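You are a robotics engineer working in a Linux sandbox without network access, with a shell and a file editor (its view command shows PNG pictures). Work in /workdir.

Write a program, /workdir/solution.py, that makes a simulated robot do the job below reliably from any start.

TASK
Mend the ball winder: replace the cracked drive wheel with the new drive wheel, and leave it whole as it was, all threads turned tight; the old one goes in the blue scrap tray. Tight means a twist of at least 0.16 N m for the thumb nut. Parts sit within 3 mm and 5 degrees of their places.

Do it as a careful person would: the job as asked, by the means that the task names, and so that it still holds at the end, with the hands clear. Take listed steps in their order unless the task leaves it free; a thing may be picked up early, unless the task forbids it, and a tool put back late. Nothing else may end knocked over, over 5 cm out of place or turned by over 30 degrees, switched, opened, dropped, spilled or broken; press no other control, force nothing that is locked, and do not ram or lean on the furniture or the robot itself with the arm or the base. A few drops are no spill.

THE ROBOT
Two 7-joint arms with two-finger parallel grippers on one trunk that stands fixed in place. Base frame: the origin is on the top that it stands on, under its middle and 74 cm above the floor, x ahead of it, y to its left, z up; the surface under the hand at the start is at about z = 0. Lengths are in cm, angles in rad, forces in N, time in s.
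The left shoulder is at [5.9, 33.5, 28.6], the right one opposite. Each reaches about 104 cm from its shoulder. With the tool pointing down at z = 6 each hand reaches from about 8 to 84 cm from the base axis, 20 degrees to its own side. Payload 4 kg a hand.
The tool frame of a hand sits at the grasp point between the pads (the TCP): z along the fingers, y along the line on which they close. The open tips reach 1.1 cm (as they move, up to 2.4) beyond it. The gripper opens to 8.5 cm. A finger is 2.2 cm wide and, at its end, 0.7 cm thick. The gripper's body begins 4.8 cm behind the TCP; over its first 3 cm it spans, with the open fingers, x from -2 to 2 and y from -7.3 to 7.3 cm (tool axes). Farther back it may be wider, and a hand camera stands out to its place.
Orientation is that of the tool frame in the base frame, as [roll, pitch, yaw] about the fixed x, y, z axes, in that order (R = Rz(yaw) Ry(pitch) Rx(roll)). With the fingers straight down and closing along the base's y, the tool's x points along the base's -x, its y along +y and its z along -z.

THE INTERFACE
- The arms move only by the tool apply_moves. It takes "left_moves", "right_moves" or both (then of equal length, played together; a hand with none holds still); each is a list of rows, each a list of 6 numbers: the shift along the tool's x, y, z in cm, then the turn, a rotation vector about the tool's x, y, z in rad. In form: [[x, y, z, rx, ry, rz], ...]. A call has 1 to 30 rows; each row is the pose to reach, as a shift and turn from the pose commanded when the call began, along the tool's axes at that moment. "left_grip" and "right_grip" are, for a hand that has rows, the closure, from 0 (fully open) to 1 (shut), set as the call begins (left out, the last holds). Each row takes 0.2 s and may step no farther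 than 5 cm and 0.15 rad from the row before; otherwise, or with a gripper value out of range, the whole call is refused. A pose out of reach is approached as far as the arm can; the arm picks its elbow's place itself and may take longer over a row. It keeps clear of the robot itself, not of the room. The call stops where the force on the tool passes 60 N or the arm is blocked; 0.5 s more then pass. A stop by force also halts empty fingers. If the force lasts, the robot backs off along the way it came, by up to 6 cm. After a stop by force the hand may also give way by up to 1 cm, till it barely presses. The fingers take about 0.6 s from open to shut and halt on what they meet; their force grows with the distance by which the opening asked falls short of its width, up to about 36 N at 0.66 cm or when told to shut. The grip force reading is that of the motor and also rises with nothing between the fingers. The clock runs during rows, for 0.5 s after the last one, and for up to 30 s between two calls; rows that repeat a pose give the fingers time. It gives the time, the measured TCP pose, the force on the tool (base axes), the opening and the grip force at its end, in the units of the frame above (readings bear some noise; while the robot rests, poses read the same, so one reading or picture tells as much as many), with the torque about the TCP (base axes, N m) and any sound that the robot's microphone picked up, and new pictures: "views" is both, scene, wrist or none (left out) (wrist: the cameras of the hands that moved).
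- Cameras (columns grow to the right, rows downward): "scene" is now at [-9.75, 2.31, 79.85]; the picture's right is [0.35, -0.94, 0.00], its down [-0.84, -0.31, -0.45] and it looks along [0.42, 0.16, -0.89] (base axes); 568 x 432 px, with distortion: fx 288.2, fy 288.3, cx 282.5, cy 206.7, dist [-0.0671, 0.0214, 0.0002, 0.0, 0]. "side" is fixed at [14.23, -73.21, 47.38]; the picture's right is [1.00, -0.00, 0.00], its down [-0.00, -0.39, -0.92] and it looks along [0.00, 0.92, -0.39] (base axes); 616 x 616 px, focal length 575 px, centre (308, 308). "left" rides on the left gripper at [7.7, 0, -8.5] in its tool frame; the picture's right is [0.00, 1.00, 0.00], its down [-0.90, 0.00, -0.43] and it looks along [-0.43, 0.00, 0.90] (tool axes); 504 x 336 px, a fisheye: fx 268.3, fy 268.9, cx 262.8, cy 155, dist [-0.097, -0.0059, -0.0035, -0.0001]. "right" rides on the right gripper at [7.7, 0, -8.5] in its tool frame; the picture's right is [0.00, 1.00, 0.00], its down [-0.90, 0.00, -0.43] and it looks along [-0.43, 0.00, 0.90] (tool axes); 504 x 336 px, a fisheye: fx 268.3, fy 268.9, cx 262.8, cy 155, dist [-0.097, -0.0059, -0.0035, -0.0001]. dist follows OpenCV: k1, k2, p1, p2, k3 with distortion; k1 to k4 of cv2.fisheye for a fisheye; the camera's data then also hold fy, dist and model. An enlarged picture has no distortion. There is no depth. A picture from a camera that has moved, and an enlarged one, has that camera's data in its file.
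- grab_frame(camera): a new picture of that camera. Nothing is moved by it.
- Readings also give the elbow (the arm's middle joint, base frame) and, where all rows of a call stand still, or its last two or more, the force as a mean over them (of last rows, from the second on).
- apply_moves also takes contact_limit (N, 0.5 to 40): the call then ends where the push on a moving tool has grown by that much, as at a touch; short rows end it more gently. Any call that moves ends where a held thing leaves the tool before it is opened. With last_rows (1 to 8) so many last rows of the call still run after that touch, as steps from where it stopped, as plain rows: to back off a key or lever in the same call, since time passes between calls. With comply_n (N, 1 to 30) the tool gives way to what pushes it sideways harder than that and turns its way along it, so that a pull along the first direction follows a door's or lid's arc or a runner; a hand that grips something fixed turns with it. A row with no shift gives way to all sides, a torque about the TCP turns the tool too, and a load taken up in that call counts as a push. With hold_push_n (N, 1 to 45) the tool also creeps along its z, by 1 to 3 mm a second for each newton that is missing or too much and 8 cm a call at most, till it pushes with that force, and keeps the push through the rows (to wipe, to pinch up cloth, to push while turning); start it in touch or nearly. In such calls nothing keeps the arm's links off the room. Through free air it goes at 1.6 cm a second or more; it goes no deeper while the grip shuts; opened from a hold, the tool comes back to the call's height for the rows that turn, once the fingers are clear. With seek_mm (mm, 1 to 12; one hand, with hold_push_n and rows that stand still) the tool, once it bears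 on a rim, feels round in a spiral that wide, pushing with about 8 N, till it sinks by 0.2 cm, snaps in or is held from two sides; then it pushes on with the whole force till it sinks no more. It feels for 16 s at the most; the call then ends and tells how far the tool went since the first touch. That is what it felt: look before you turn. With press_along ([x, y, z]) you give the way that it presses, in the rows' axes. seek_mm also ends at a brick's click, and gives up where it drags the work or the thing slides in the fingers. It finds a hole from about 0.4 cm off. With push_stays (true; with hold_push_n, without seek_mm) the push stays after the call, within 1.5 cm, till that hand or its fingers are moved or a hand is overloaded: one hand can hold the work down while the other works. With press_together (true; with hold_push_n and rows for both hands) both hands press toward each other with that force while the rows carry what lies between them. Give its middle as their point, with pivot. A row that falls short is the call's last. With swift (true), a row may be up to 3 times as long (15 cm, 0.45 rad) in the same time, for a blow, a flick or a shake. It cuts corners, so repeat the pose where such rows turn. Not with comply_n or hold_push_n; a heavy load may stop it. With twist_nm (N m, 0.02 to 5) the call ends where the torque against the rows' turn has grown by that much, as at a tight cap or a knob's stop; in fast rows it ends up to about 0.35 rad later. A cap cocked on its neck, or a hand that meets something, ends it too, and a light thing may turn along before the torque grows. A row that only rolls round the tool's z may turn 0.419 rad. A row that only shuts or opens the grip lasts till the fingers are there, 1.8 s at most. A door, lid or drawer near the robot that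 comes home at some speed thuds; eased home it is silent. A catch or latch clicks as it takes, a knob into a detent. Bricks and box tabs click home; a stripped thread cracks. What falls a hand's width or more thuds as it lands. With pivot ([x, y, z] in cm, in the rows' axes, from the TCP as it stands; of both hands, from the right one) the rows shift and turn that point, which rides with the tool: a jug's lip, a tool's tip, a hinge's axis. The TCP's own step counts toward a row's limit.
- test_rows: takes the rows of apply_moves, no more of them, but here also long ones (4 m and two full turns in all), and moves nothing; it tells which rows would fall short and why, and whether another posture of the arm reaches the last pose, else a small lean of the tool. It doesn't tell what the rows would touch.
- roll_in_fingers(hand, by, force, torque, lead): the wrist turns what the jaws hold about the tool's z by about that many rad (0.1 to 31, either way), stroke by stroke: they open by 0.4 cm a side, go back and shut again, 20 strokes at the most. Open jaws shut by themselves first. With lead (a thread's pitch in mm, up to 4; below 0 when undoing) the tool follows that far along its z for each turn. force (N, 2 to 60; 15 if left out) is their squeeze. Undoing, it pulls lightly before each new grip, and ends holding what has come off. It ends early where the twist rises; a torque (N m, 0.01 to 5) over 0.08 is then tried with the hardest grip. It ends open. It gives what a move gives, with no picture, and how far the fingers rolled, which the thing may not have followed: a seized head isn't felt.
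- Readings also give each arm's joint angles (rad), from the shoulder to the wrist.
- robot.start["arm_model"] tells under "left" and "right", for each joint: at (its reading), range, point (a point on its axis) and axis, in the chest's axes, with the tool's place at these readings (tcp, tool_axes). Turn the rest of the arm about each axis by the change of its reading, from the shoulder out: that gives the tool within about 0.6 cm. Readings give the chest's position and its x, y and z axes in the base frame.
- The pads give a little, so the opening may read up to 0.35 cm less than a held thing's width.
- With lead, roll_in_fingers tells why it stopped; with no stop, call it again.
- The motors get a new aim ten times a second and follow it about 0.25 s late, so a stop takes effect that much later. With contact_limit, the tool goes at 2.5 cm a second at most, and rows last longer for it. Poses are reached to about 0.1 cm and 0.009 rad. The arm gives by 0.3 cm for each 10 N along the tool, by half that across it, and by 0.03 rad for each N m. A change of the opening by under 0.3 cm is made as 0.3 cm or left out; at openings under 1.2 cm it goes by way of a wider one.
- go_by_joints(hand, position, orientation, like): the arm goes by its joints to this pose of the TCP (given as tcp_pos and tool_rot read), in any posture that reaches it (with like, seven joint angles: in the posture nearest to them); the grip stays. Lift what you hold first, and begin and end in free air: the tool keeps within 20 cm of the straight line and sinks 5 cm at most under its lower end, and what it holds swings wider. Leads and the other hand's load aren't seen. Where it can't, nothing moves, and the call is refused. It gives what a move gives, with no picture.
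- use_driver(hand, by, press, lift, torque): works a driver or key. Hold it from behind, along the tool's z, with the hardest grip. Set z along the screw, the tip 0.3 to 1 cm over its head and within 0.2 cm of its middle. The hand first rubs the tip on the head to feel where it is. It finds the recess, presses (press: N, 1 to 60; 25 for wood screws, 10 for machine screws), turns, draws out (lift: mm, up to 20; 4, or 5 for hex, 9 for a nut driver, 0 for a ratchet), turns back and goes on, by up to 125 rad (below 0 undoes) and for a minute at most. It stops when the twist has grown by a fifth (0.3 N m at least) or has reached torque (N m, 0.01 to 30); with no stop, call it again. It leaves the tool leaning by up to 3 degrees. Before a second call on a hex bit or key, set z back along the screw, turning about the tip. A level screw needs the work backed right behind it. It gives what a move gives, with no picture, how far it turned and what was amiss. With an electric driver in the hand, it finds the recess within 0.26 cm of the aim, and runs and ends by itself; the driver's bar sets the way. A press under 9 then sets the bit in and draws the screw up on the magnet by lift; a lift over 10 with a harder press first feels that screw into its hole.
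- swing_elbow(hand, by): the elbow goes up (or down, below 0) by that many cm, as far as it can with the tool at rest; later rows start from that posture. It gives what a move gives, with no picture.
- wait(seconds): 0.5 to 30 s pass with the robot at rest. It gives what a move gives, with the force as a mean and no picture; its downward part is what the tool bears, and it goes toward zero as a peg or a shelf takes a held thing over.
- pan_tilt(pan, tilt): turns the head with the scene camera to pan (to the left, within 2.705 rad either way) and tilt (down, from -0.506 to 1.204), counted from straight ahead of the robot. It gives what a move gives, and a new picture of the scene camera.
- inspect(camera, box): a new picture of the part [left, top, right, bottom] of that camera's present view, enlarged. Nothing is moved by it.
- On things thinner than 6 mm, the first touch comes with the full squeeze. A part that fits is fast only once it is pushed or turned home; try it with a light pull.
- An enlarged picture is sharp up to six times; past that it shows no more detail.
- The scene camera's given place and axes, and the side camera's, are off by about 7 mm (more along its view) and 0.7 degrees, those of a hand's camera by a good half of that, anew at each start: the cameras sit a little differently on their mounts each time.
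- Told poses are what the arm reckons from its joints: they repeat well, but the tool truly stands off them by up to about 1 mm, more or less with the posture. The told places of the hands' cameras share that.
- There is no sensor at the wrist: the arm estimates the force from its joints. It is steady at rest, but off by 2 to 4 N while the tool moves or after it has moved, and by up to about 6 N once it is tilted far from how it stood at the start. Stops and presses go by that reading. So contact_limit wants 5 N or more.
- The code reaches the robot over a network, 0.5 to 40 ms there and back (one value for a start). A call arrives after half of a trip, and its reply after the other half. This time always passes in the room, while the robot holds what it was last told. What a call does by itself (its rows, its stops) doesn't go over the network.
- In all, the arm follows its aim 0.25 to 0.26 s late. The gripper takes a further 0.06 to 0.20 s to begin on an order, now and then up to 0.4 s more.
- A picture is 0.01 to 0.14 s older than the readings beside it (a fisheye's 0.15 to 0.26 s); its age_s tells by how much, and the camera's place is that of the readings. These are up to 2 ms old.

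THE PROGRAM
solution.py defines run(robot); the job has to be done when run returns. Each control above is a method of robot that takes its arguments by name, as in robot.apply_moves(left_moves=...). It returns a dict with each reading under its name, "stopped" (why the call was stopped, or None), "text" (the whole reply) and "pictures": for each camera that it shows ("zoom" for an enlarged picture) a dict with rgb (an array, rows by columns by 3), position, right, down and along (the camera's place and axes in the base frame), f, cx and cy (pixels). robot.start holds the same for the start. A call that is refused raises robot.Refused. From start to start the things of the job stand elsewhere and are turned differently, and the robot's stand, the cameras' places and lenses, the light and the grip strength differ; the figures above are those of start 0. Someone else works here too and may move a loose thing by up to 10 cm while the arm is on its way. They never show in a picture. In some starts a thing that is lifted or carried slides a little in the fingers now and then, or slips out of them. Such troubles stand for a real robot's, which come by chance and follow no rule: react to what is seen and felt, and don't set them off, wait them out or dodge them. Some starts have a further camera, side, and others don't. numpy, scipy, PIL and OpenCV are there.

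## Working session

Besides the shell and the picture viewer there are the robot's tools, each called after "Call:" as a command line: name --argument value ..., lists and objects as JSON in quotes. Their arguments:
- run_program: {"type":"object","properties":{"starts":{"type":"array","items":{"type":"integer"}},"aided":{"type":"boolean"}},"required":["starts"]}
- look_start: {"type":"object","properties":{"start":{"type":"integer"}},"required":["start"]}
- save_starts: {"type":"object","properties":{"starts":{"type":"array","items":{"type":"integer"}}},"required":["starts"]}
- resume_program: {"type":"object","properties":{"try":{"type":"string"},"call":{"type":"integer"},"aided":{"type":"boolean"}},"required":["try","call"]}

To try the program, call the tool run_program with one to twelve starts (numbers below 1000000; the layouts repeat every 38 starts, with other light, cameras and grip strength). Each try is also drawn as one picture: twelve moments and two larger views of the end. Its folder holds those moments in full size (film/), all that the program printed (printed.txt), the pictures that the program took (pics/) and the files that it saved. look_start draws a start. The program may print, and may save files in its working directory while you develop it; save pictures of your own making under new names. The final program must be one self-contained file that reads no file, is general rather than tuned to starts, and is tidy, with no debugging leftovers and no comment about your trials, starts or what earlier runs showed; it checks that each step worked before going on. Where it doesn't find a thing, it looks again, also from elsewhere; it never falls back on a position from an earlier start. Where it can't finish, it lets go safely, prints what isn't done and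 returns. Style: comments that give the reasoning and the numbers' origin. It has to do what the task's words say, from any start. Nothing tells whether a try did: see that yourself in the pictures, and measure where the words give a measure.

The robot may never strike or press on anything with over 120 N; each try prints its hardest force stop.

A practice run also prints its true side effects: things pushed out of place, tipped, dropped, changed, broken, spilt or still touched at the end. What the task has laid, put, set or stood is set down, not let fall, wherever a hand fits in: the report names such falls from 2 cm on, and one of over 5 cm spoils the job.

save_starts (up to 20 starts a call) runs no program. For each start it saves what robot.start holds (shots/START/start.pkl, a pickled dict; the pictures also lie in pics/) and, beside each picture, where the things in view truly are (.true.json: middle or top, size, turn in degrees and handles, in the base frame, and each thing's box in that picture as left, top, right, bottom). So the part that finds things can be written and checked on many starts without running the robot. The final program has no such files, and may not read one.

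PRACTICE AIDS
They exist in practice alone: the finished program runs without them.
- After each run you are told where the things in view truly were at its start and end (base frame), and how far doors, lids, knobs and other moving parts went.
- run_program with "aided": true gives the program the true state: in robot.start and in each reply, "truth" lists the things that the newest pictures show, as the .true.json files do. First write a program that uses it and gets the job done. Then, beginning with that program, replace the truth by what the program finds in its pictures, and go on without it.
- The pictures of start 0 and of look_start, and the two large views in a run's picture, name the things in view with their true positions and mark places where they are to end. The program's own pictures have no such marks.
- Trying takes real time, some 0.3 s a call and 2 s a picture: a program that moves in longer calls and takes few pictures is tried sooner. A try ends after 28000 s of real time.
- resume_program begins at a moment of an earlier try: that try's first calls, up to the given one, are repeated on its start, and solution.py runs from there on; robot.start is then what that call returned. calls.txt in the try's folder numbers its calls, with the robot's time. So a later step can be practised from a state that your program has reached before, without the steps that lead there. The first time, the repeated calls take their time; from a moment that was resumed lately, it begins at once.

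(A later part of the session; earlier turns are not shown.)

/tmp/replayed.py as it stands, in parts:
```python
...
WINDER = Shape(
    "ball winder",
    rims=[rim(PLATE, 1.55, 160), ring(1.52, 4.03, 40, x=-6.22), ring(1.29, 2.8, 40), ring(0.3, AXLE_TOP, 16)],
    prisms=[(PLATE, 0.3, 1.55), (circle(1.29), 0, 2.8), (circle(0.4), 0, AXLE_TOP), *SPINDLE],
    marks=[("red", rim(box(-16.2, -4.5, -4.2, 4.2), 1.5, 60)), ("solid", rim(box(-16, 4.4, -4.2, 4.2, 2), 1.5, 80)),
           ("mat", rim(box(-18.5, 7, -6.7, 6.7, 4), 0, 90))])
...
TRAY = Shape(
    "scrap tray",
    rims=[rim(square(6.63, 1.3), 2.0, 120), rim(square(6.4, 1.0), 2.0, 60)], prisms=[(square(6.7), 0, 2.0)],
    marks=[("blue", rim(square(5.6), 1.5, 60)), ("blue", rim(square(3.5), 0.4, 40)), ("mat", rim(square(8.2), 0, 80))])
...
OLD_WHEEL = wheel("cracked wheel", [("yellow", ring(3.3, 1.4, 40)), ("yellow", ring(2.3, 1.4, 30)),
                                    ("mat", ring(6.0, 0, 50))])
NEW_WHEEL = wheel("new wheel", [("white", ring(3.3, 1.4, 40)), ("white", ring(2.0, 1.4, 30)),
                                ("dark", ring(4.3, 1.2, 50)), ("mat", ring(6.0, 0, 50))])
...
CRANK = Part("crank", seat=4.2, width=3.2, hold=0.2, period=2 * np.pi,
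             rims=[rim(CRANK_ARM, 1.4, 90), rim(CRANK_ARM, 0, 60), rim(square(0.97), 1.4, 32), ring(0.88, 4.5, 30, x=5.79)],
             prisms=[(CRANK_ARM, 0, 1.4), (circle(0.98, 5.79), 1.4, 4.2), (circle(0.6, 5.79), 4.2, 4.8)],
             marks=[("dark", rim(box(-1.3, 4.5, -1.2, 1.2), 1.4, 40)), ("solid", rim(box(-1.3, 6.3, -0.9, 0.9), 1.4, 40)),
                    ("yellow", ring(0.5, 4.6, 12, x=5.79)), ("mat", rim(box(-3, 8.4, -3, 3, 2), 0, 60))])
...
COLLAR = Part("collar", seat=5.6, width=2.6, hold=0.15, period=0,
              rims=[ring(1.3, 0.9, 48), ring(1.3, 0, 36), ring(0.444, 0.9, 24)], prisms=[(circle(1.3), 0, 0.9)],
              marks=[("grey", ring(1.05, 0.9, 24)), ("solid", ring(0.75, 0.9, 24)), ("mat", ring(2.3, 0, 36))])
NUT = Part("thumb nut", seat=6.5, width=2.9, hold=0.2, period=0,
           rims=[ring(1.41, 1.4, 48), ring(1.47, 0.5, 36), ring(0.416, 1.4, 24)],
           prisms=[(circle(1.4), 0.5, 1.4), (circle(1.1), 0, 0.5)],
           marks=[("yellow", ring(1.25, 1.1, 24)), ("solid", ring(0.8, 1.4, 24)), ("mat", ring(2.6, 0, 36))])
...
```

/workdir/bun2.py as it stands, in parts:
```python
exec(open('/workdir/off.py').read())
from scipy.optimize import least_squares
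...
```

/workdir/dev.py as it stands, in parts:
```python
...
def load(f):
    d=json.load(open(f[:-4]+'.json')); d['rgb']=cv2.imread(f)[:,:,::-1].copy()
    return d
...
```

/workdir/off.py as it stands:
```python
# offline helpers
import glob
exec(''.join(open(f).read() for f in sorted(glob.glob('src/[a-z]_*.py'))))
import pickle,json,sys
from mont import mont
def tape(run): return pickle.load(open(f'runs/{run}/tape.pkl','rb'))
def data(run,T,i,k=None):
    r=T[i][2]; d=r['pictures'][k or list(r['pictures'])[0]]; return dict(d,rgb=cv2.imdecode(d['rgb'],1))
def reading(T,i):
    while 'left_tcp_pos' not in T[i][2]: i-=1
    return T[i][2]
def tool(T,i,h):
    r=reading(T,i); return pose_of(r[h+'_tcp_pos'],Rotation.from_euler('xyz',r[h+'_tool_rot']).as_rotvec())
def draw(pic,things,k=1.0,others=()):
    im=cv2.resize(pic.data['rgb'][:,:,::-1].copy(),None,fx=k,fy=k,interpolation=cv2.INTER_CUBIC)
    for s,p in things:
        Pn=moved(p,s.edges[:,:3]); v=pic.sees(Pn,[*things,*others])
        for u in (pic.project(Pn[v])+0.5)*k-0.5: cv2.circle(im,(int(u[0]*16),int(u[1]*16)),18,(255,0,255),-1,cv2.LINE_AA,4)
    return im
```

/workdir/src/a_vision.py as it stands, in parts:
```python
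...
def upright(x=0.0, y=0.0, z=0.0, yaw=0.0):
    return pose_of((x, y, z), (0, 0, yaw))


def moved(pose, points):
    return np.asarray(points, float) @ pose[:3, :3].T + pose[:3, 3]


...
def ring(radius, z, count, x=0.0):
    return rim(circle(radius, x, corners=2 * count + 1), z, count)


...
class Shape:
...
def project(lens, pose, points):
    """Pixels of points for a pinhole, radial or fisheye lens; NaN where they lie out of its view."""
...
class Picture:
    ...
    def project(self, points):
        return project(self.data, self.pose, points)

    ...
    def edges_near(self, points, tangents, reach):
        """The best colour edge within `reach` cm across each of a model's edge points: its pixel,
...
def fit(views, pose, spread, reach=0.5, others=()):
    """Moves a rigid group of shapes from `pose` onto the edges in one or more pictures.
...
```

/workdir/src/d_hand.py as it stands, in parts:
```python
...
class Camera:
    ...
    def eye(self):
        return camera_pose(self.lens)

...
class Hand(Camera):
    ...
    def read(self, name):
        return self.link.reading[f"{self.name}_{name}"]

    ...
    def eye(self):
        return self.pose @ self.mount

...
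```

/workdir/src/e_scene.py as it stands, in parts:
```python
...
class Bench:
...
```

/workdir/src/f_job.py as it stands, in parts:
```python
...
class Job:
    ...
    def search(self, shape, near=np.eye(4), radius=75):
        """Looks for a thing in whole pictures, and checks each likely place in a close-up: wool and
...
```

Call:
run_program --starts '[38,39,41,42,46,47,48,49,50,53,54,55]' --aided true

```text
start 38: the program ran to its end; ended at 265 s after 217 calls; force stops 0; side effects: none; picture: runs/019_start38/film.png
truly, at the start (base frame, cm): ball winder base middle [21.0, 12.3, 6.9], turned -40.0 degrees; drive wheel middle [14.3, -16.3, 1.4], turned 150.0 degrees; crank middle [27.4, 6.8, 6.6], turned -40.0 degrees; collar middle [25.4, 8.5, 6.1], turned -40.0 degrees; thumb nut middle [25.4, 8.5, 7.2], turned -40.0 degrees; cracked drive wheel middle [25.4, 8.5, 4.2], turned -40.0 degrees; blue scrap tray top [20.2, 35.0, 0.4], turned -90.0 degrees; leaflet middle [52.1, 5.0, 13.3], turned -84.0 degrees; wound wool ball middle [46.5, 43.0, 3.2], turned -40.0 degrees; wound wool ball middle [55.5, 60.0, 3.2], turned 10.0 degrees; wound wool ball middle [28.5, 58.0, 3.2], turned -90.0 degrees; scrap tray middle [20.2, 35.0, 1.0], turned -90.0 degrees
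truly, at the end (base frame, cm): 
thumb nut unseen
collar unseen
crank unseen
cracked wheel unseen
new wheel unseen
calls 217 sim 264.8 real 479

start 39: the program ran to its end; ended at 211 s after 167 calls; force stops 0; side effects: none; picture: runs/019_start39/film.png
truly, at the start (base frame, cm): ball winder base middle [19.4, 1.9, 6.9], turned -138.0 degrees; drive wheel middle [19.9, -18.4, 1.4], turned -115.0 degrees; crank middle [13.2, -3.7, 6.6], turned -138.0 degrees; collar middle [15.1, -1.9, 6.1], turned -138.0 degrees; thumb nut middle [15.1, -1.9, 7.2], turned -138.0 degrees; cracked drive wheel middle [15.1, -1.9, 4.2], turned -138.0 degrees; blue scrap tray top [20.2, 25.0, 0.4], turned -90.0 degrees; leaflet middle [49.7, -6.6, 13.3], turned -72.0 degrees; wound wool ball middle [46.5, 33.0, 3.2], turned -40.0 degrees; wound wool ball middle [46.5, -43.0, 3.2], turned 110.0 degrees; scrap tray middle [20.2, 25.0, 1.0], turned -90.0 degrees
truly, at the end (base frame, cm): ball winder base middle [19.4, 1.9, 6.9], turned -138.0 degrees; drive wheel middle [19.9, -18.4, 1.4], turned -115.0 degrees; crank middle [13.2, -3.8, 6.6], turned -134.0 degrees; collar middle [18.2, -3.2, 4.7], turned 16.0 degrees; thumb nut middle [33.8, 6.4, 0.7], turned -15.0 degrees; cracked drive wheel middle [15.1, -1.9, 4.2], turned -138.0 degrees; blue scrap tray top [20.2, 25.0, 0.4], turned -90.0 degrees; leaflet middle [49.7, -6.6, 13.3], turned -72.0 degrees; scrap tray middle [20.2, 25.0, 1.0], turned -90.0 degrees; wound wool ball middle [28.5, -58.0, 3.2], turned 60.0 degrees; wound wool ball middle [46.5, -43.0, 3.2], turned 110.0 degrees; wound wool ball middle [55.5, -60.0, 3.2], turned 160.0 degrees
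thumb nut from 1.8 z 10.0 -> 13.1 from axle, rolled 11.3 tilt 0 [0.0, 1.4]
thumb nut from 6.5 z 21.5 -> 20.5 from axle, rolled 16.4 tilt 180 [0.0, 1.4]
collar from 3.5 z 9.6 -> 10.1 from axle, rolled 6.7 tilt 180 [0.0, 0.9]
collar from 3.4 z 21.4 -> 3.4 from axle, rolled 0.1 tilt 180 [4.2, 5.1]
calls 167 sim 210.7 real 437

start 41: the program ran to its end; ended at 188 s after 142 calls; force stops 0; side effects: none; picture: runs/019_start41/film.png
truly, at the start (base frame, cm): ball winder base middle [28.2, 9.6, 6.9], turned -99.0 degrees; drive wheel middle [21.2, -20.4, 1.4], turned 133.0 degrees; crank middle [26.8, 1.3, 6.6], turned -99.0 degrees; collar middle [27.3, 3.9, 6.1], turned -99.0 degrees; thumb nut middle [27.3, 3.9, 7.2], turned -99.0 degrees; cracked drive wheel middle [27.3, 3.9, 4.2], turned -99.0 degrees; blue scrap tray top [25.2, 40.0, 0.4], turned -90.0 degrees; leaflet middle [54.3, 17.0, 13.3], turned -90.0 degrees; wound wool ball middle [51.5, 48.0, 3.2], turned -40.0 degrees; wound wool ball middle [51.5, -28.0, 3.2], turned 110.0 degrees; scrap tray middle [25.2, 40.0, 1.0], turned -90.0 degrees
truly, at the end (base frame, cm): ball winder base middle [28.2, 9.5, 6.9], turned -99.0 degrees; drive wheel middle [21.2, -20.4, 1.4], turned 133.0 degrees; crank middle [26.9, 1.2, 6.6], turned -100.0 degrees; collar middle [23.9, 4.3, 4.7], turned -99.0 degrees; thumb nut middle [20.6, 12.3, 0.7], turned -34.0 degrees; cracked drive wheel middle [27.3, 3.8, 4.2], turned -99.0 degrees; blue scrap tray top [25.2, 40.0, 0.4], turned -90.0 degrees; leaflet middle [54.3, 17.0, 13.3], turned -90.0 degrees; wound wool ball middle [33.5, 63.0, 3.2], turned -90.0 degrees; scrap tray middle [25.2, 40.0, 1.0], turned -90.0 degrees; wound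 wool ball middle [51.5, -28.0, 3.2], turned 110.0 degrees
thumb nut from 2.7 z 9.7 -> 10.1 from axle, rolled 7.9 tilt 0 [0.0, 1.4]
thumb nut from 6.5 z 9.1 -> 10.8 from axle, rolled 4.3 tilt 180 [0.0, 1.4]
collar from 0.7 z 10.2 -> 3.4 from axle, rolled 2.7 tilt 0 [4.2, 5.1]
calls 142 sim 187.5 real 379

start 42: the program ran to its end; ended at 175 s after 119 calls; force stops 0; side effects: none; picture: runs/019_start42/film.png
truly, at the start (base frame, cm): ball winder base middle [26.8, -0.3, 6.9], turned -141.0 degrees; drive wheel middle [19.8, -26.9, 1.4], turned -101.0 degrees; crank middle [20.2, -5.5, 6.6], turned -141.0 degrees; collar middle [22.3, -3.8, 6.1], turned -141.0 degrees; thumb nut middle [22.3, -3.8, 7.2], turned -141.0 degrees; cracked drive wheel middle [22.3, -3.8, 4.2], turned -141.0 degrees; blue scrap tray top [25.2, 30.0, 0.4], turned -90.0 degrees; leaflet middle [59.7, -7.1, 13.3], turned -90.0 degrees; wound wool ball middle [51.5, 38.0, 3.2], turned -40.0 degrees; scrap tray middle [25.2, 30.0, 1.0], turned -90.0 degrees; wound wool ball middle [51.5, -38.0, 3.2], turned 110.0 degrees
truly, at the end (base frame, cm): ball winder base middle [26.7, -0.3, 6.9], turned -141.0 degrees; drive wheel middle [19.8, -26.9, 1.4], turned -101.0 degrees; crank middle [20.2, -5.6, 6.6], turned -139.0 degrees; collar middle [25.7, -4.9, 4.7], turned -139.0 degrees; thumb nut middle [28.4, -9.5, 0.7], turned 137.0 degrees; cracked drive wheel middle [22.2, -3.9, 4.2], turned -142.0 degrees; blue scrap tray top [25.2, 30.0, 0.4], turned -90.0 degrees; wound wool ball middle [33.5, -53.0, 3.2], turned 60.0 degrees; leaflet middle [59.7, -7.1, 13.3], turned -90.0 degrees; scrap tray middle [25.2, 30.0, 1.0], turned -90.0 degrees; wound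 wool ball middle [51.5, -38.0, 3.2], turned 110.0 degrees; wound wool ball middle [60.5, -55.0, 3.2], turned 160.0 degrees
thumb nut from 5.8 z 9.2 -> 8.3 from axle, rolled 3.9 tilt 180 [0.0, 1.4]
collar from 1.3 z 10.1 -> 3.6 from axle, rolled 2.3 tilt 0 [4.2, 5.1]
calls 119 sim 174.6 real 370

start 46: the program ran to its end; ended at 247 s after 192 calls; force stops 0; side effects: ball winder crank is still touched; picture: runs/019_start46/film.png
truly, at the start (base frame, cm): ball winder base middle [17.5, -7.7, 6.9], turned -62.0 degrees; drive wheel middle [35.9, -26.1, 1.4], turned -115.0 degrees; crank middle [21.5, -15.1, 6.6], turned -62.0 degrees; collar middle [20.2, -12.8, 6.1], turned -62.0 degrees; thumb nut middle [20.2, -12.8, 7.2], turned -62.0 degrees; cracked drive wheel middle [20.2, -12.8, 4.2], turned -62.0 degrees; blue scrap tray top [25.2, 30.0, 0.4], turned -90.0 degrees; leaflet middle [51.5, 4.4, 13.3], turned -94.0 degrees; wound wool ball middle [33.5, -53.0, 3.2], turned 60.0 degrees; wound wool ball middle [51.5, -38.0, 3.2], turned 110.0 degrees; wound wool ball middle [60.5, -55.0, 3.2], turned 160.0 degrees; wound wool ball middle [51.5, 38.0, 3.2], turned -40.0 degrees
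truly, at the end (base frame, cm): ball winder base middle [17.5, -7.8, 6.9], turned -63.0 degrees; drive wheel middle [35.9, -26.1, 1.4], turned -115.0 degrees; crank middle [32.4, 1.5, 3.9], turned -20.0 degrees; collar middle [8.8, -14.0, 0.5], turned -127.0 degrees; thumb nut middle [25.8, -8.6, 0.7], turned 65.0 degrees; cracked drive wheel middle [20.1, -12.9, 4.2], turned -64.0 degrees; blue scrap tray top [25.2, 30.0, 0.4], turned -90.0 degrees; leaflet middle [51.5, 4.4, 13.3], turned -94.0 degrees; scrap tray middle [25.2, 30.0, 1.0], turned -90.0 degrees; wound wool ball middle [33.5, -53.0, 3.2], turned 60.0 degrees; wound wool ball middle [51.5, -38.0, 3.2], turned 110.0 degrees; wound wool ball middle [51.5, 38.0, 3.2], turned -40.0 degrees; wound wool ball middle [60.5, -55.0, 3.2], turned 160.0 degrees
thumb nut from 1.6 z 10.1 -> 7.0 from axle, rolled 5.5 tilt 180 [0.0, 1.4]
collar from 6.2 z 9.9 -> 19.2 from axle, rolled 13.1 tilt 0 [0.0, 0.9]
collar from 4.4 z 9.3 -> 11.3 from axle, rolled 7.0 tilt 0 [0.0, 0.9]
crank from 16.6 z 5.1 -> 18.2 from axle, rolled 1.6 tilt 0 [0.0, 4.8]
calls 192 sim 247.0 real 494

start 47: the program ran to its end; ended at 181 s after 124 calls; force stops 0; side effects: none; picture: runs/019_start47/film.png
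truly, at the start (base frame, cm): ball winder base middle [26.4, 13.9, 6.9], turned -97.0 degrees; drive wheel middle [19.5, -15.5, 1.4], turned 47.0 degrees; crank middle [25.4, 5.6, 6.6], turned -97.0 degrees; collar middle [25.7, 8.2, 6.1], turned -97.0 degrees; thumb nut middle [25.7, 8.2, 7.2], turned -97.0 degrees; cracked drive wheel middle [25.7, 8.2, 4.2], turned -97.0 degrees; blue scrap tray top [25.2, 40.0, 0.4], turned -90.0 degrees; wound wool ball middle [51.5, 48.0, 3.2], turned -40.0 degrees; leaflet middle [51.8, 4.9, 13.3], turned -93.0 degrees; wound wool ball middle [33.5, 63.0, 3.2], turned -90.0 degrees; wound wool ball middle [60.5, 65.0, 3.2], turned 10.0 degrees; scrap tray middle [25.2, 40.0, 1.0], turned -90.0 degrees; wound wool ball middle [51.5, -28.0, 3.2], turned 110.0 degrees
truly, at the end (base frame, cm): ball winder base middle [26.5, 13.8, 6.9], turned -97.0 degrees; drive wheel middle [19.5, -15.5, 1.4], turned 47.0 degrees; crank middle [25.4, 5.6, 6.6], turned -98.0 degrees; collar middle [29.3, 6.3, 4.7], turned -96.0 degrees; thumb nut middle [12.5, 14.8, 0.7], turned -119.0 degrees; cracked drive wheel middle [25.8, 8.2, 4.2], turned -97.0 degrees; blue scrap tray top [25.2, 40.0, 0.4], turned -90.0 degrees; leaflet middle [51.8, 4.9, 13.3], turned -93.0 degrees; wound wool ball middle [33.5, 63.0, 3.2], turned -90.0 degrees; scrap tray middle [25.2, 40.0, 1.0], turned -90.0 degrees; wound wool ball middle [51.5, -28.0, 3.2], turned 110.0 degrees
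thumb nut from 7.8 z 7.5 -> 14.8 from axle, rolled 7.0 tilt 180 [0.0, 1.4]
collar from 2.5 z 9.9 -> 3.9 from axle, rolled 1.4 tilt 0 [4.2, 5.1]
calls 124 sim 181.4 real 401

start 48: the program ran to its end; ended at 271 s after 208 calls; force stops 0; side effects: ball winder worn was dropped, not set down; picture: runs/019_start48/film.png
truly, at the start (base frame, cm): ball winder base middle [26.2, -17.1, 6.9], turned -43.0 degrees; drive wheel middle [19.0, -40.6, 1.4], turned 50.0 degrees; crank middle [32.4, -22.8, 6.6], turned -43.0 degrees; collar middle [30.4, -21.0, 6.1], turned -43.0 degrees; thumb nut middle [30.4, -21.0, 7.2], turned -43.0 degrees; cracked drive wheel middle [30.4, -21.0, 4.2], turned -43.0 degrees; blue scrap tray top [20.2, 15.0, 0.4], turned -90.0 degrees; leaflet middle [51.0, -15.1, 13.3], turned -94.0 degrees; wound wool ball middle [46.5, -53.0, 3.2], turned 110.0 degrees; wound wool ball middle [28.5, -68.0, 3.2], turned 60.0 degrees; wound wool ball middle [55.5, -70.0, 3.2], turned 160.0 degrees; wound wool ball middle [46.5, 23.0, 3.2], turned -40.0 degrees
truly, at the end (base frame, cm): 
thumb nut from 3.3 z 13.0 -> 17.2 from axle, rolled 14.0 tilt 90 [-0.6, 3.3]
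collar from 4.0 z 9.2 -> 12.7 from axle, rolled 8.9 tilt 90 [-0.5, 2.9]
crank from 12.1 z 15.0 -> 17.4 from axle, rolled 5.4 tilt 90 [-0.6, 3.5]
cracked wheel unseen
new wheel unseen
calls 208 sim 271.4 real 521

start 49: the program ran to its end; ended at 168 s after 94 calls; force stops 0; side effects: none; picture: runs/019_start49/film.png
truly, at the start (base frame, cm): ball winder base middle [24.1, 0.9, 6.9], turned -118.0 degrees; drive wheel middle [28.1, -18.9, 1.4], turned 178.0 degrees; crank middle [20.1, -6.4, 6.6], turned -118.0 degrees; collar middle [21.4, -4.1, 6.1], turned -118.0 degrees; thumb nut middle [21.4, -4.1, 7.2], turned -118.0 degrees; cracked drive wheel middle [21.4, -4.1, 4.2], turned -118.0 degrees; blue scrap tray top [25.2, 40.0, 0.4], turned -90.0 degrees; leaflet middle [52.7, 5.5, 13.3], turned -80.0 degrees; wound wool ball middle [51.5, -28.0, 3.2], turned 110.0 degrees; wound wool ball middle [33.5, -43.0, 3.2], turned 60.0 degrees; scrap tray middle [25.2, 40.0, 1.0], turned -90.0 degrees; wound wool ball middle [51.5, 48.0, 3.2], turned -40.0 degrees
truly, at the end (base frame, cm): ball winder base middle [24.1, 1.0, 6.9], turned -119.0 degrees; drive wheel middle [28.1, -18.9, 1.4], turned 178.0 degrees; crank middle [20.1, -6.4, 6.6], turned -119.0 degrees; collar middle [21.4, -4.0, 6.1], turned -122.0 degrees; thumb nut middle [23.3, -7.1, 4.9], turned -129.0 degrees; cracked drive wheel middle [21.3, -4.0, 4.2], turned -120.0 degrees; blue scrap tray top [25.2, 40.0, 0.4], turned -90.0 degrees; leaflet middle [52.7, 5.5, 13.3], turned -80.0 degrees; wound wool ball middle [51.5, -28.0, 3.2], turned 110.0 degrees; wound wool ball middle [33.5, -43.0, 3.2], turned 60.0 degrees; sealed dye tub middle [35.5, -85.0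, 4.2], turned -110.0 degrees
thumb nut from 1.8 z 10.1 -> 3.5 from axle, rolled 1.7 tilt 0 [4.2, 5.6]
calls 94 sim 167.6 real 359

start 50: the program ran to its end; ended at 296 s after 257 calls; force stops 0; side effects: none; picture: runs/019_start50/film.png
truly, at the start (base frame, cm): ball winder base middle [32.4, -23.8, 6.9], turned -57.0 degrees; drive wheel middle [23.7, -51.4, 1.4], turned 121.0 degrees; crank middle [37.0, -30.8, 6.6], turned -57.0 degrees; collar middle [35.5, -28.6, 6.1], turned -57.0 degrees; thumb nut middle [35.5, -28.6, 7.2], turned -57.0 degrees; cracked drive wheel middle [35.5, -28.6, 4.2], turned -57.0 degrees; blue scrap tray top [25.2, 15.0, 0.4], turned -90.0 degrees; leaflet middle [60.5, -19.4, 13.3], turned -90.0 degrees; wound wool ball middle [51.5, -53.0, 3.2], turned 110.0 degrees; wound wool ball middle [33.5, -68.0, 3.2], turned 60.0 degrees; wound wool ball middle [51.5, 23.0, 3.2], turned -40.0 degrees; wound wool ball middle [60.5, -70.0, 3.2], turned 160.0 degrees; scrap tray middle [25.2, 15.0, 1.0], turned -90.0 degrees
truly, at the end (base frame, cm): ball winder base middle [32.4, -23.9, 6.9], turned -57.0 degrees; drive wheel middle [30.3, -45.3, 2.6], turned 119.0 degrees; crank middle [24.7, -38.5, 1.5], turned -68.0 degrees; collar middle [34.5, -10.5, 0.5], turned 169.0 degrees; thumb nut middle [37.2, -41.1, 0.7], turned -70.0 degrees; cracked drive wheel middle [36.5, -45.5, 2.2], turned -64.0 degrees; blue scrap tray top [25.2, 15.0, 0.4], turned -90.0 degrees; wound wool ball middle [51.5, -53.0, 3.2], turned 110.0 degrees; wound wool ball middle [33.5, -68.0, 3.2], turned 60.0 degrees; wound wool ball middle [33.5, 38.0, 3.2], turned -90.0 degrees; wound wool ball middle [51.5, 23.0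, 3.2], turned -40.0 degrees; leaflet middle [60.5, -19.4, 13.3], turned -90.0 degrees; wound wool ball middle [60.5, -70.0, 3.2], turned 160.0 degrees; wound wool ball middle [60.5, 40.0, 3.2], turned 10.0 degrees; scrap tray middle [25.2, 15.0, 1.0], turned -90.0 degrees
thumb nut from 15.3 z 3.0 -> 15.2 from axle, rolled 0.1 tilt 0 [0.0, 1.4]
thumb nut from 12.4 z 4.5 -> 12.5 from axle, rolled 3.8 tilt 180 [0.0, 1.4]
collar from 18.7 z 15.0 -> 18.6 from axle, rolled 0.3 tilt 0 [0.0, 0.9]
collar from 3.0 z 9.9 -> 18.3 from axle, rolled 15.4 tilt 180 [0.0, 0.9]
crank from 2.1 z 9.8 -> 14.5 from axle, rolled 12.6 tilt 90 [-0.6, 3.5]
cracked wheel from 14.3 z 8.2 -> 16.8 from axle, rolled 2.5 tilt 10 [-0.4, 4.6]
new wheel from 16.7 z 7.3 -> 17.4 from axle, rolled 1.0 tilt 16 [-0.2, 5.3]
calls 257 sim 296.2 real 550

start 53: the program ran to its end; ended at 202 s after 147 calls; force stops 0; side effects: none; picture: runs/019_start53/film.png
truly, at the start (base frame, cm): ball winder base middle [18.6, 0.8, 6.9], turned -121.0 degrees; drive wheel middle [32.0, -28.6, 1.4], turned 122.0 degrees; crank middle [14.2, -6.4, 6.6], turned -121.0 degrees; collar middle [15.6, -4.1, 6.1], turned -121.0 degrees; thumb nut middle [15.6, -4.1, 7.2], turned -121.0 degrees; cracked drive wheel middle [15.6, -4.1, 4.2], turned -121.0 degrees; blue scrap tray top [25.2, 25.0, 0.4], turned -90.0 degrees; wound wool ball middle [51.5, -43.0, 3.2], turned 110.0 degrees; leaflet middle [55.2, 1.8, 13.3], turned -94.0 degrees; wound wool ball middle [51.5, 33.0, 3.2], turned -40.0 degrees; scrap tray middle [25.2, 25.0, 1.0], turned -90.0 degrees; wound wool ball middle [33.5, -58.0, 3.2], turned 60.0 degrees; wound wool ball middle [60.5, -60.0, 3.2], turned 160.0 degrees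; wound wool ball middle [33.5, 48.0, 3.2], turned -90.0 degrees
truly, at the end (base frame, cm): ball winder base middle [18.6, 0.8, 6.9], turned -121.0 degrees; drive wheel middle [32.0, -28.6, 1.4], turned 122.0 degrees; crank middle [10.6, -14.5, 1.5], turned -128.0 degrees; collar middle [23.3, -10.5, 1.2], turned -150.0 degrees; thumb nut middle [29.5, -13.1, 0.7], turned -40.0 degrees; cracked drive wheel middle [15.6, -4.1, 4.2], turned -121.0 degrees; blue scrap tray top [25.2, 25.0, 0.4], turned -90.0 degrees; wound wool ball middle [33.5, -58.0, 3.2], turned 60.0 degrees; scrap tray middle [25.2, 25.0, 1.0], turned -90.0 degrees; wound wool ball middle [51.5, -43.0, 3.2], turned 110.0 degrees; leaflet middle [55.2, 1.8, 13.3], turned -94.0 degrees
thumb nut from 13.5 z 6.9 -> 16.6 from axle, rolled 3.2 tilt 180 [0.0, 1.4]
collar from 1.7 z 10.0 -> 10.1 from axle, rolled 8.4 tilt 90 [-0.5, 2.9]
crank from 6.6 z 7.7 -> 8.9 from axle, rolled 2.3 tilt 90 [-0.6, 3.5]
calls 147 sim 201.9 real 395

start 54: the program ran to its end; ended at 249 s after 210 calls; force stops 0; side effects: none; picture: runs/019_start54/film.png
truly, at the start (base frame, cm): ball winder base middle [29.9, 27.2, 6.9], turned -74.0 degrees; drive wheel middle [8.2, 11.7, 1.4], turned -11.0 degrees; crank middle [32.1, 19.1, 6.6], turned -74.0 degrees; collar middle [31.4, 21.7, 6.1], turned -74.0 degrees; thumb nut middle [31.4, 21.7, 7.2], turned -74.0 degrees; cracked drive wheel middle [31.4, 21.7, 4.2], turned -74.0 degrees; blue scrap tray top [25.2, 50.0, 0.4], turned -90.0 degrees; wound wool ball middle [51.5, 58.0, 3.2], turned -40.0 degrees; scrap tray middle [25.2, 50.0, 1.0], turned -90.0 degrees; wound wool ball middle [33.5, 73.0, 3.2], turned -90.0 degrees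; leaflet middle [56.6, 20.0, 13.3], turned -101.0 degrees; wound wool ball middle [51.5, -18.0, 3.2], turned 110.0 degrees; wound wool ball middle [60.5, 75.0, 3.2], turned 10.0 degrees; wound wool ball middle [33.5, -33.0, 3.2], turned 60.0 degrees
truly, at the end (base frame, cm): 
thumb nut unseen
collar unseen
crank unseen
cracked wheel unseen
new wheel unseen
calls 210 sim 248.9 real 502

start 55: the program ran to its end; ended at 154 s after 113 calls; force stops 0; side effects: none; picture: runs/019_start55/film.png
truly, at the start (base frame, cm): ball winder base middle [21.8, 9.0, 6.9], turned -15.0 degrees; drive wheel middle [17.3, -10.2, 1.4], turned 147.0 degrees; crank middle [30.0, 6.9, 6.6], turned -15.0 degrees; collar middle [27.4, 7.6, 6.1], turned -15.0 degrees; thumb nut middle [27.4, 7.6, 7.2], turned -15.0 degrees; cracked drive wheel middle [27.4, 7.6, 4.2], turned -15.0 degrees; blue scrap tray top [25.2, 40.0, 0.4], turned -90.0 degrees; wound wool ball middle [51.5, 48.0, 3.2], turned -40.0 degrees; wound wool ball middle [33.5, 63.0, 3.2], turned -90.0 degrees; leaflet middle [58.7, 15.9, 13.3], turned -84.0 degrees; wound wool ball middle [60.5, 65.0, 3.2], turned 10.0 degrees; scrap tray middle [25.2, 40.0, 1.0], turned -90.0 degrees; wound wool ball middle [51.5, -28.0, 3.2], turned 110.0 degrees
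truly, at the end (base frame, cm): ball winder base middle [21.9, 9.0, 6.9], turned -15.0 degrees; drive wheel middle [17.3, -10.2, 1.4], turned 147.0 degrees; crank middle [30.0, 7.0, 6.6], turned -14.0 degrees; collar middle [27.4, 7.6, 6.1], turned -14.0 degrees; thumb nut middle [29.1, 18.8, 0.7], turned -52.0 degrees; cracked drive wheel middle [27.4, 7.6, 4.2], turned -15.0 degrees; blue scrap tray top [25.2, 40.0, 0.4], turned -90.0 degrees; scrap tray middle [25.2, 40.0, 1.0], turned -90.0 degrees; wound wool ball middle [33.5, 63.0, 3.2], turned -90.0 degrees; leaflet middle [58.7, 15.9, 13.3], turned -84.0 degrees; wound wool ball middle [51.5, 48.0, 3.2], turned -40.0 degrees
thumb nut from 0.6 z 10.4 -> 15.5 from axle, rolled 14.9 tilt 0 [0.0, 1.4]
calls 113 sim 154.2 real 312
```

```bash
cd /workdir; cat mont.py; cat > drops.py <<'E'
exec(open('/workdir/off.py').read())
BY={s.name:s for s in (WINDER,TRAY,NUT,COLLAR,CRANK,OLD_WHEEL,NEW_WHEEL)}
def drops(pat='019'):
    out=[]
    for f in sorted(glob.glob(f'/workdir/runs/{pat}_start*/drops.pkl')):
        for i,d in enumerate(pickle.load(open(f,'rb'))):
            d['id']=f.split('/')[-2][4:].replace('start','')+'.'+str(i); out.append(d)
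    return out
def pics_of(d):
    return [Picture(dict(p,rgb=cv2.imdecode(p['rgb'],1)),pose,[(Shape(prisms=pr),q) for pr,q in bl]) for p,pose,bl in d['pics']]
def bench_of(d):
    b=Bench(); b.places={BY[k]:v for k,v in d['places'].items()}; b.stack={BY[k]:v for k,v in d['stack'].items()}; return b
E
python3 - <<'E'
exec(open('/workdir/drops.py').read())
D=drops(); print(len(D)); ims=[]
for d in D:
    t=d['truth']
    if d['id'] in('48.0','48.1','48.2','50.4','50.5','50.6','39.3','49.0','53.0','53.1','42.0','38.0'):
        p=pics_of(d); im=p[0].data['rgb'][:,:,::-1].copy(); print(d['id'],d['part'],im.shape,t)
        cv2.putText(im,d['id']+' '+d['part'],(5,20),0,0.7,(0,0,255),2); ims.append(cv2.resize(im,(480,480)))
cv2.imwrite('v/d.png',np.vstack([np.hstack(ims[i:i+4]) for i in range(0,12,4)]))
E
```

```text
import sys,cv2,numpy as np
def mont(files,cols,out,scale=1.0,labels=None):
    ims=[cv2.imread(f) if isinstance(f,str) else f for f in files]
    h=max(i.shape[0] for i in ims); w=max(i.shape[1] for i in ims)
    rows=(len(ims)+cols-1)//cols
    M=np.zeros((rows*h,cols*w,3),np.uint8)
    for k,i in enumerate(ims):
        i=i.copy()
        if labels: cv2.putText(i,str(labels[k]),(4,16),0,0.55,(0,255,255),2)
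        M[k//cols*h:k//cols*h+i.shape[0],k%cols*w:k%cols*w+i.shape[1]]=i
    if scale!=1: M=cv2.resize(M,None,fx=scale,fy=scale,interpolation=cv2.INTER_AREA if scale<1 else cv2.INTER_CUBIC)
    cv2.imwrite(out,M)
if __name__=='__main__':
    mont(sys.argv[4:],int(sys.argv[1]),sys.argv[3],float(sys.argv[2]),[f.split('/')[-1][:-4] for f in sys.argv[4:]])
42
38.0 thumb nut (504, 504, 3) None
39.3 collar (504, 504, 3) {'name': 'collar', 'centre': [18.2, -3.2, 4.7], 'size': [2.6, 2.6, 0.9], 'yaw': 16.0, 'tilt': 180, 'foot_top_z': [4.2, 5.1]}
42.0 thumb nut (504, 504, 3) {'name': 'thumb nut', 'centre': [28.4, -9.5, 0.7], 'size': [3.0, 3.0, 1.4], 'yaw': 137.0, 'tilt': 180, 'foot_top_z': [0.0, 1.4]}
48.0 thumb nut (504, 504, 3) {'name': 'thumb nut', 'centre': [25.3, -4.6, 1.4], 'size': [3.0, 3.0, 1.4], 'yaw': 141.0, 'tilt': 90, 'foot_top_z': [-0.6, 3.3]}
48.1 collar (504, 504, 3) {'name': 'collar', 'centre': [20.5, -28.8, 1.2], 'size': [2.6, 2.6, 0.9], 'yaw': 31.0, 'tilt': 90, 'foot_top_z': [-0.5, 2.9]}
48.2 crank (504, 504, 3) {'name': 'crank', 'centre': [32.1, -6.0, 1.5], 'size': [8.5, 3.2, 4.8], 'yaw': -68.0, 'tilt': 90, 'foot_top_z': [-0.6, 3.5]}
49.0 thumb nut (504, 504, 3) {'name': 'thumb nut', 'centre': [23.3, -7.1, 4.9], 'size': [3.0, 3.0, 1.4], 'yaw': -129.0, 'tilt': 0, 'foot_top_z': [4.2, 5.6]}
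50.4 crank (504, 504, 3) {'name': 'crank', 'centre': [25.5, -39.7, 1.5], 'size': [8.5, 3.2, 4.8], 'yaw': -55.0, 'tilt': 90, 'foot_top_z': [-0.6, 3.5]}
50.5 cracked wheel (504, 504, 3) {'name': 'cracked drive wheel', 'centre': [36.5, -45.5, 2.1], 'size': [9.0, 9.0, 2.8], 'yaw': -63.0, 'tilt': 10, 'foot_top_z': [-0.4, 4.6]}
50.6 new wheel (504, 504, 3) {'name': 'drive wheel', 'centre': [30.3, -45.3, 2.6], 'size': [9.0, 9.0, 2.8], 'yaw': 119.0, 'tilt': 16, 'foot_top_z': [-0.2, 5.3]}
53.0 thumb nut (504, 504, 3) {'name': 'thumb nut', 'centre': [29.5, -13.1, 0.7], 'size': [3.0, 3.0, 1.4], 'yaw': -40.0, 'tilt': 180, 'foot_top_z': [0.0, 1.4]}
53.1 collar (504, 504, 3) {'name': 'collar', 'centre': [23.3, -10.5, 1.2], 'size': [2.6, 2.6, 0.9], 'yaw': -150.0, 'tilt': 90, 'foot_top_z': [-0.5, 2.9]}
```

View /workdir/v/d.png

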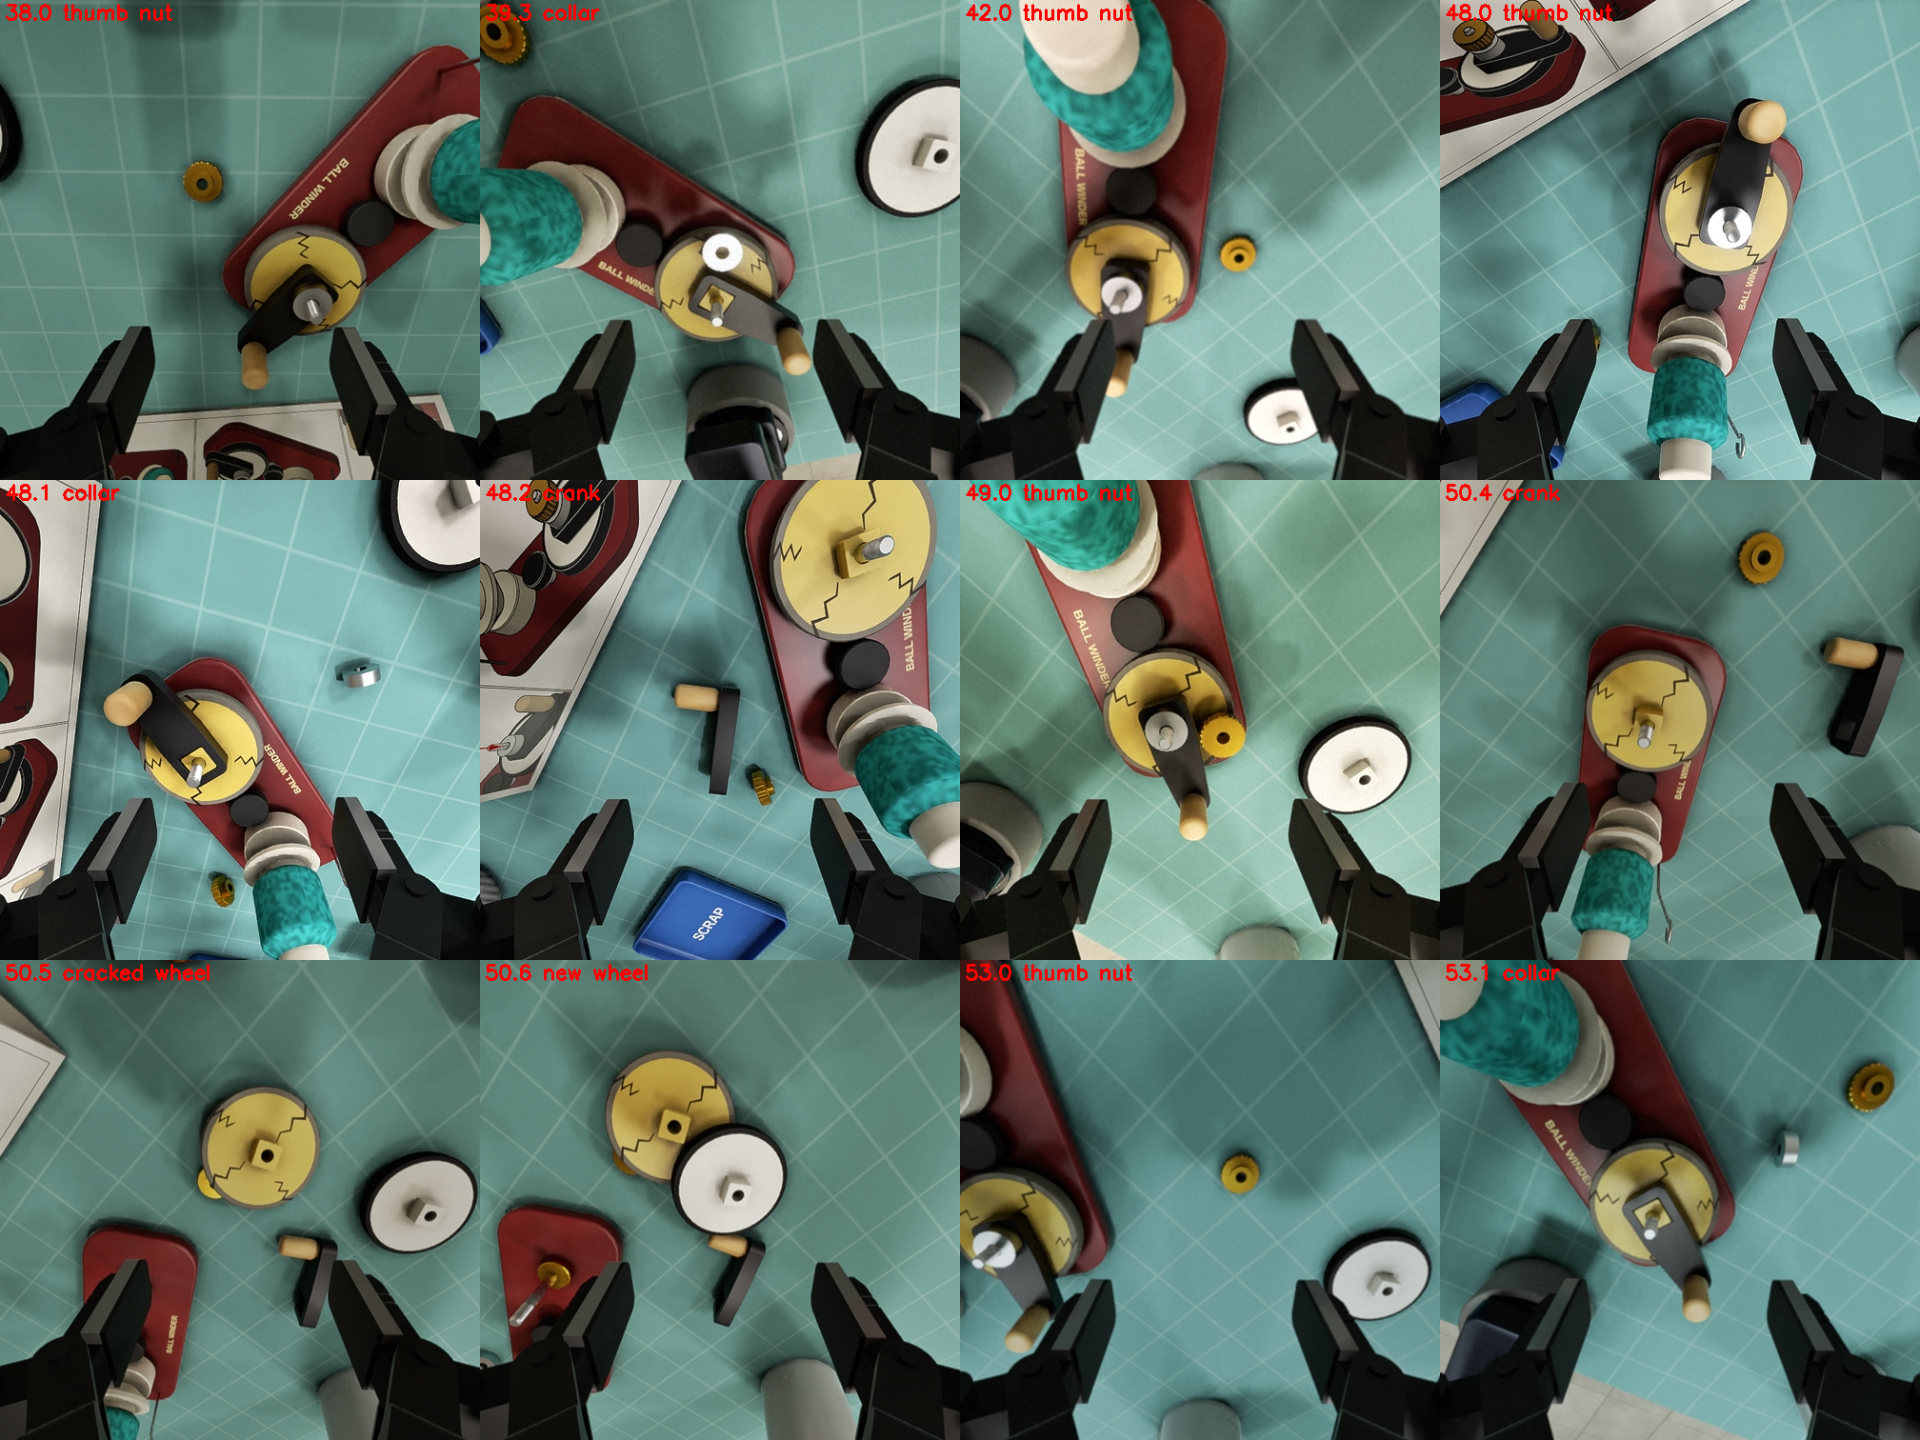

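```bash
cd /workdir; python3 - <<'E'
exec(open('/workdir/drops.py').read())
D={d['id']:d for d in drops()}; ims=[]
for k in ('53.0','42.0','50.1','48.0'):
    d=D[k]; t=d['truth']
    for p in pics_of(d):
        c=np.array(t['centre'],float); u=p.project(c); s=p.data['f']/np.linalg.norm(c-p.pose[:3,3]); h=2.3*s
        M=np.array([[150/h,0,150-u[0]*150/h],[0,150/h,150-u[1]*150/h]])
        im=cv2.warpAffine(p.data['rgb'][:,:,::-1].copy(),M,(300,300),flags=cv2.INTER_CUBIC)
        if t['tilt']==180:
            # centre on the picture, then draw rings
            S=Shape(rims=[ring(1.45,0.9,30),ring(0.8,1.4,20),ring(0.42,1.4,12)])
            pose,sh=fit([(p,[(S,np.eye(4))])],upright(*c[:2]),[.3,.3,0,0,0,0],0.3)
            out=[]
            for r,z in((1.45,0.9),(0.8,1.4),(0.42,1.4)):
                R=ring(r,z,24); pts=moved(pose,R[:,:3]); px,nr,tr=p.edges_near(pts,R[:,3:],0.3)
                o=p.project(pts)-p.project(moved(pose,(0,0,z))); o/=np.linalg.norm(o,axis=1,keepdims=True)
                out.append(round(r+np.median(((px-p.project(pts))*o).sum(1))/s,2))
            print(k,round(sh,2),out)
        ims.append(im)
cv2.imwrite('v/d.png',np.vstack([np.hstack(ims[i:i+4]) for i in (0,4)]))
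E
grep -h "HOLD" runs/01[689]_*/log.txt | python3 -c "
import sys,re
r=[]
for l in sys.stdin:
    m=re.search(r'\(([-\d.]+) ([-\d.]+) ([-\d.]+) \| ([-\d.]+) ([-\d.]+) ([-\d.]+)\) ([\d.]+)',l); v=list(map(float,m.groups())); r.append((max(map(abs,v[:3]))+max(map(abs,v[3:6]))/20,l[:90]))
print(len(r)); [print(x) for x in sorted(r)[-5:]]"; grep -H "moved [2-9]\|moved 1[0-9]\." runs/01[689]_*/log.txt | cut -c1-170 | head
```

```text
53.0 0.59 [np.float64(1.42), np.float64(0.74), np.float64(0.36)]
53.0 0.67 [np.float64(1.44), np.float64(0.81), np.float64(0.35)]
42.0 0.44 [np.float64(1.43), np.float64(0.75), np.float64(0.33)]
42.0 0.54 [np.float64(1.45), np.float64(0.79), np.float64(0.34)]
50.1 0.84 [np.float64(1.44), np.float64(0.79), np.float64(0.39)]
50.1 0.62 [np.float64(1.42), np.float64(0.79), np.float64(0.38)]
97
(0.075, '[280] HOLD thumb nut (-0.03 -0.02 -0.03 | -0.4 0.9 -0.0) 0.98 exp (26.71 -26.35 10.46 | -1')
(0.07500000000000001, '[87] HOLD thumb nut (-0.05 -0.03 -0.05 | -0.3 0.5 -0.0) 0.97 exp (27.10 -11.50 2.96 | 15.2')
(0.08499999999999999, '[89] HOLD thumb nut (0.05 0.02 -0.06 | 0.1 -0.5 -0.0) 0.99 exp (15.53 8.44 3.00 | -14.9 ti')
(0.1, '[110] HOLD collar (0.05 -0.02 -0.05 | -0.3 -1.0 -0.0) 0.92 exp (30.88 -8.95 2.96 | -90.2 t')
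(0.1, '[85] HOLD thumb nut (-0.05 0.03 -0.07 | 0.4 0.6 0.0) 0.99 exp (29.55 -1.95 3.00 | 75.0 til')
runs/019_start55/log.txt:[27] match scrap tray (25.52 40.07 0.00 | 179.4 tilt 0.0) share 0.23 col 0.89 moved 2.93 true (25.20 40.00 0.4 | -90 )
```

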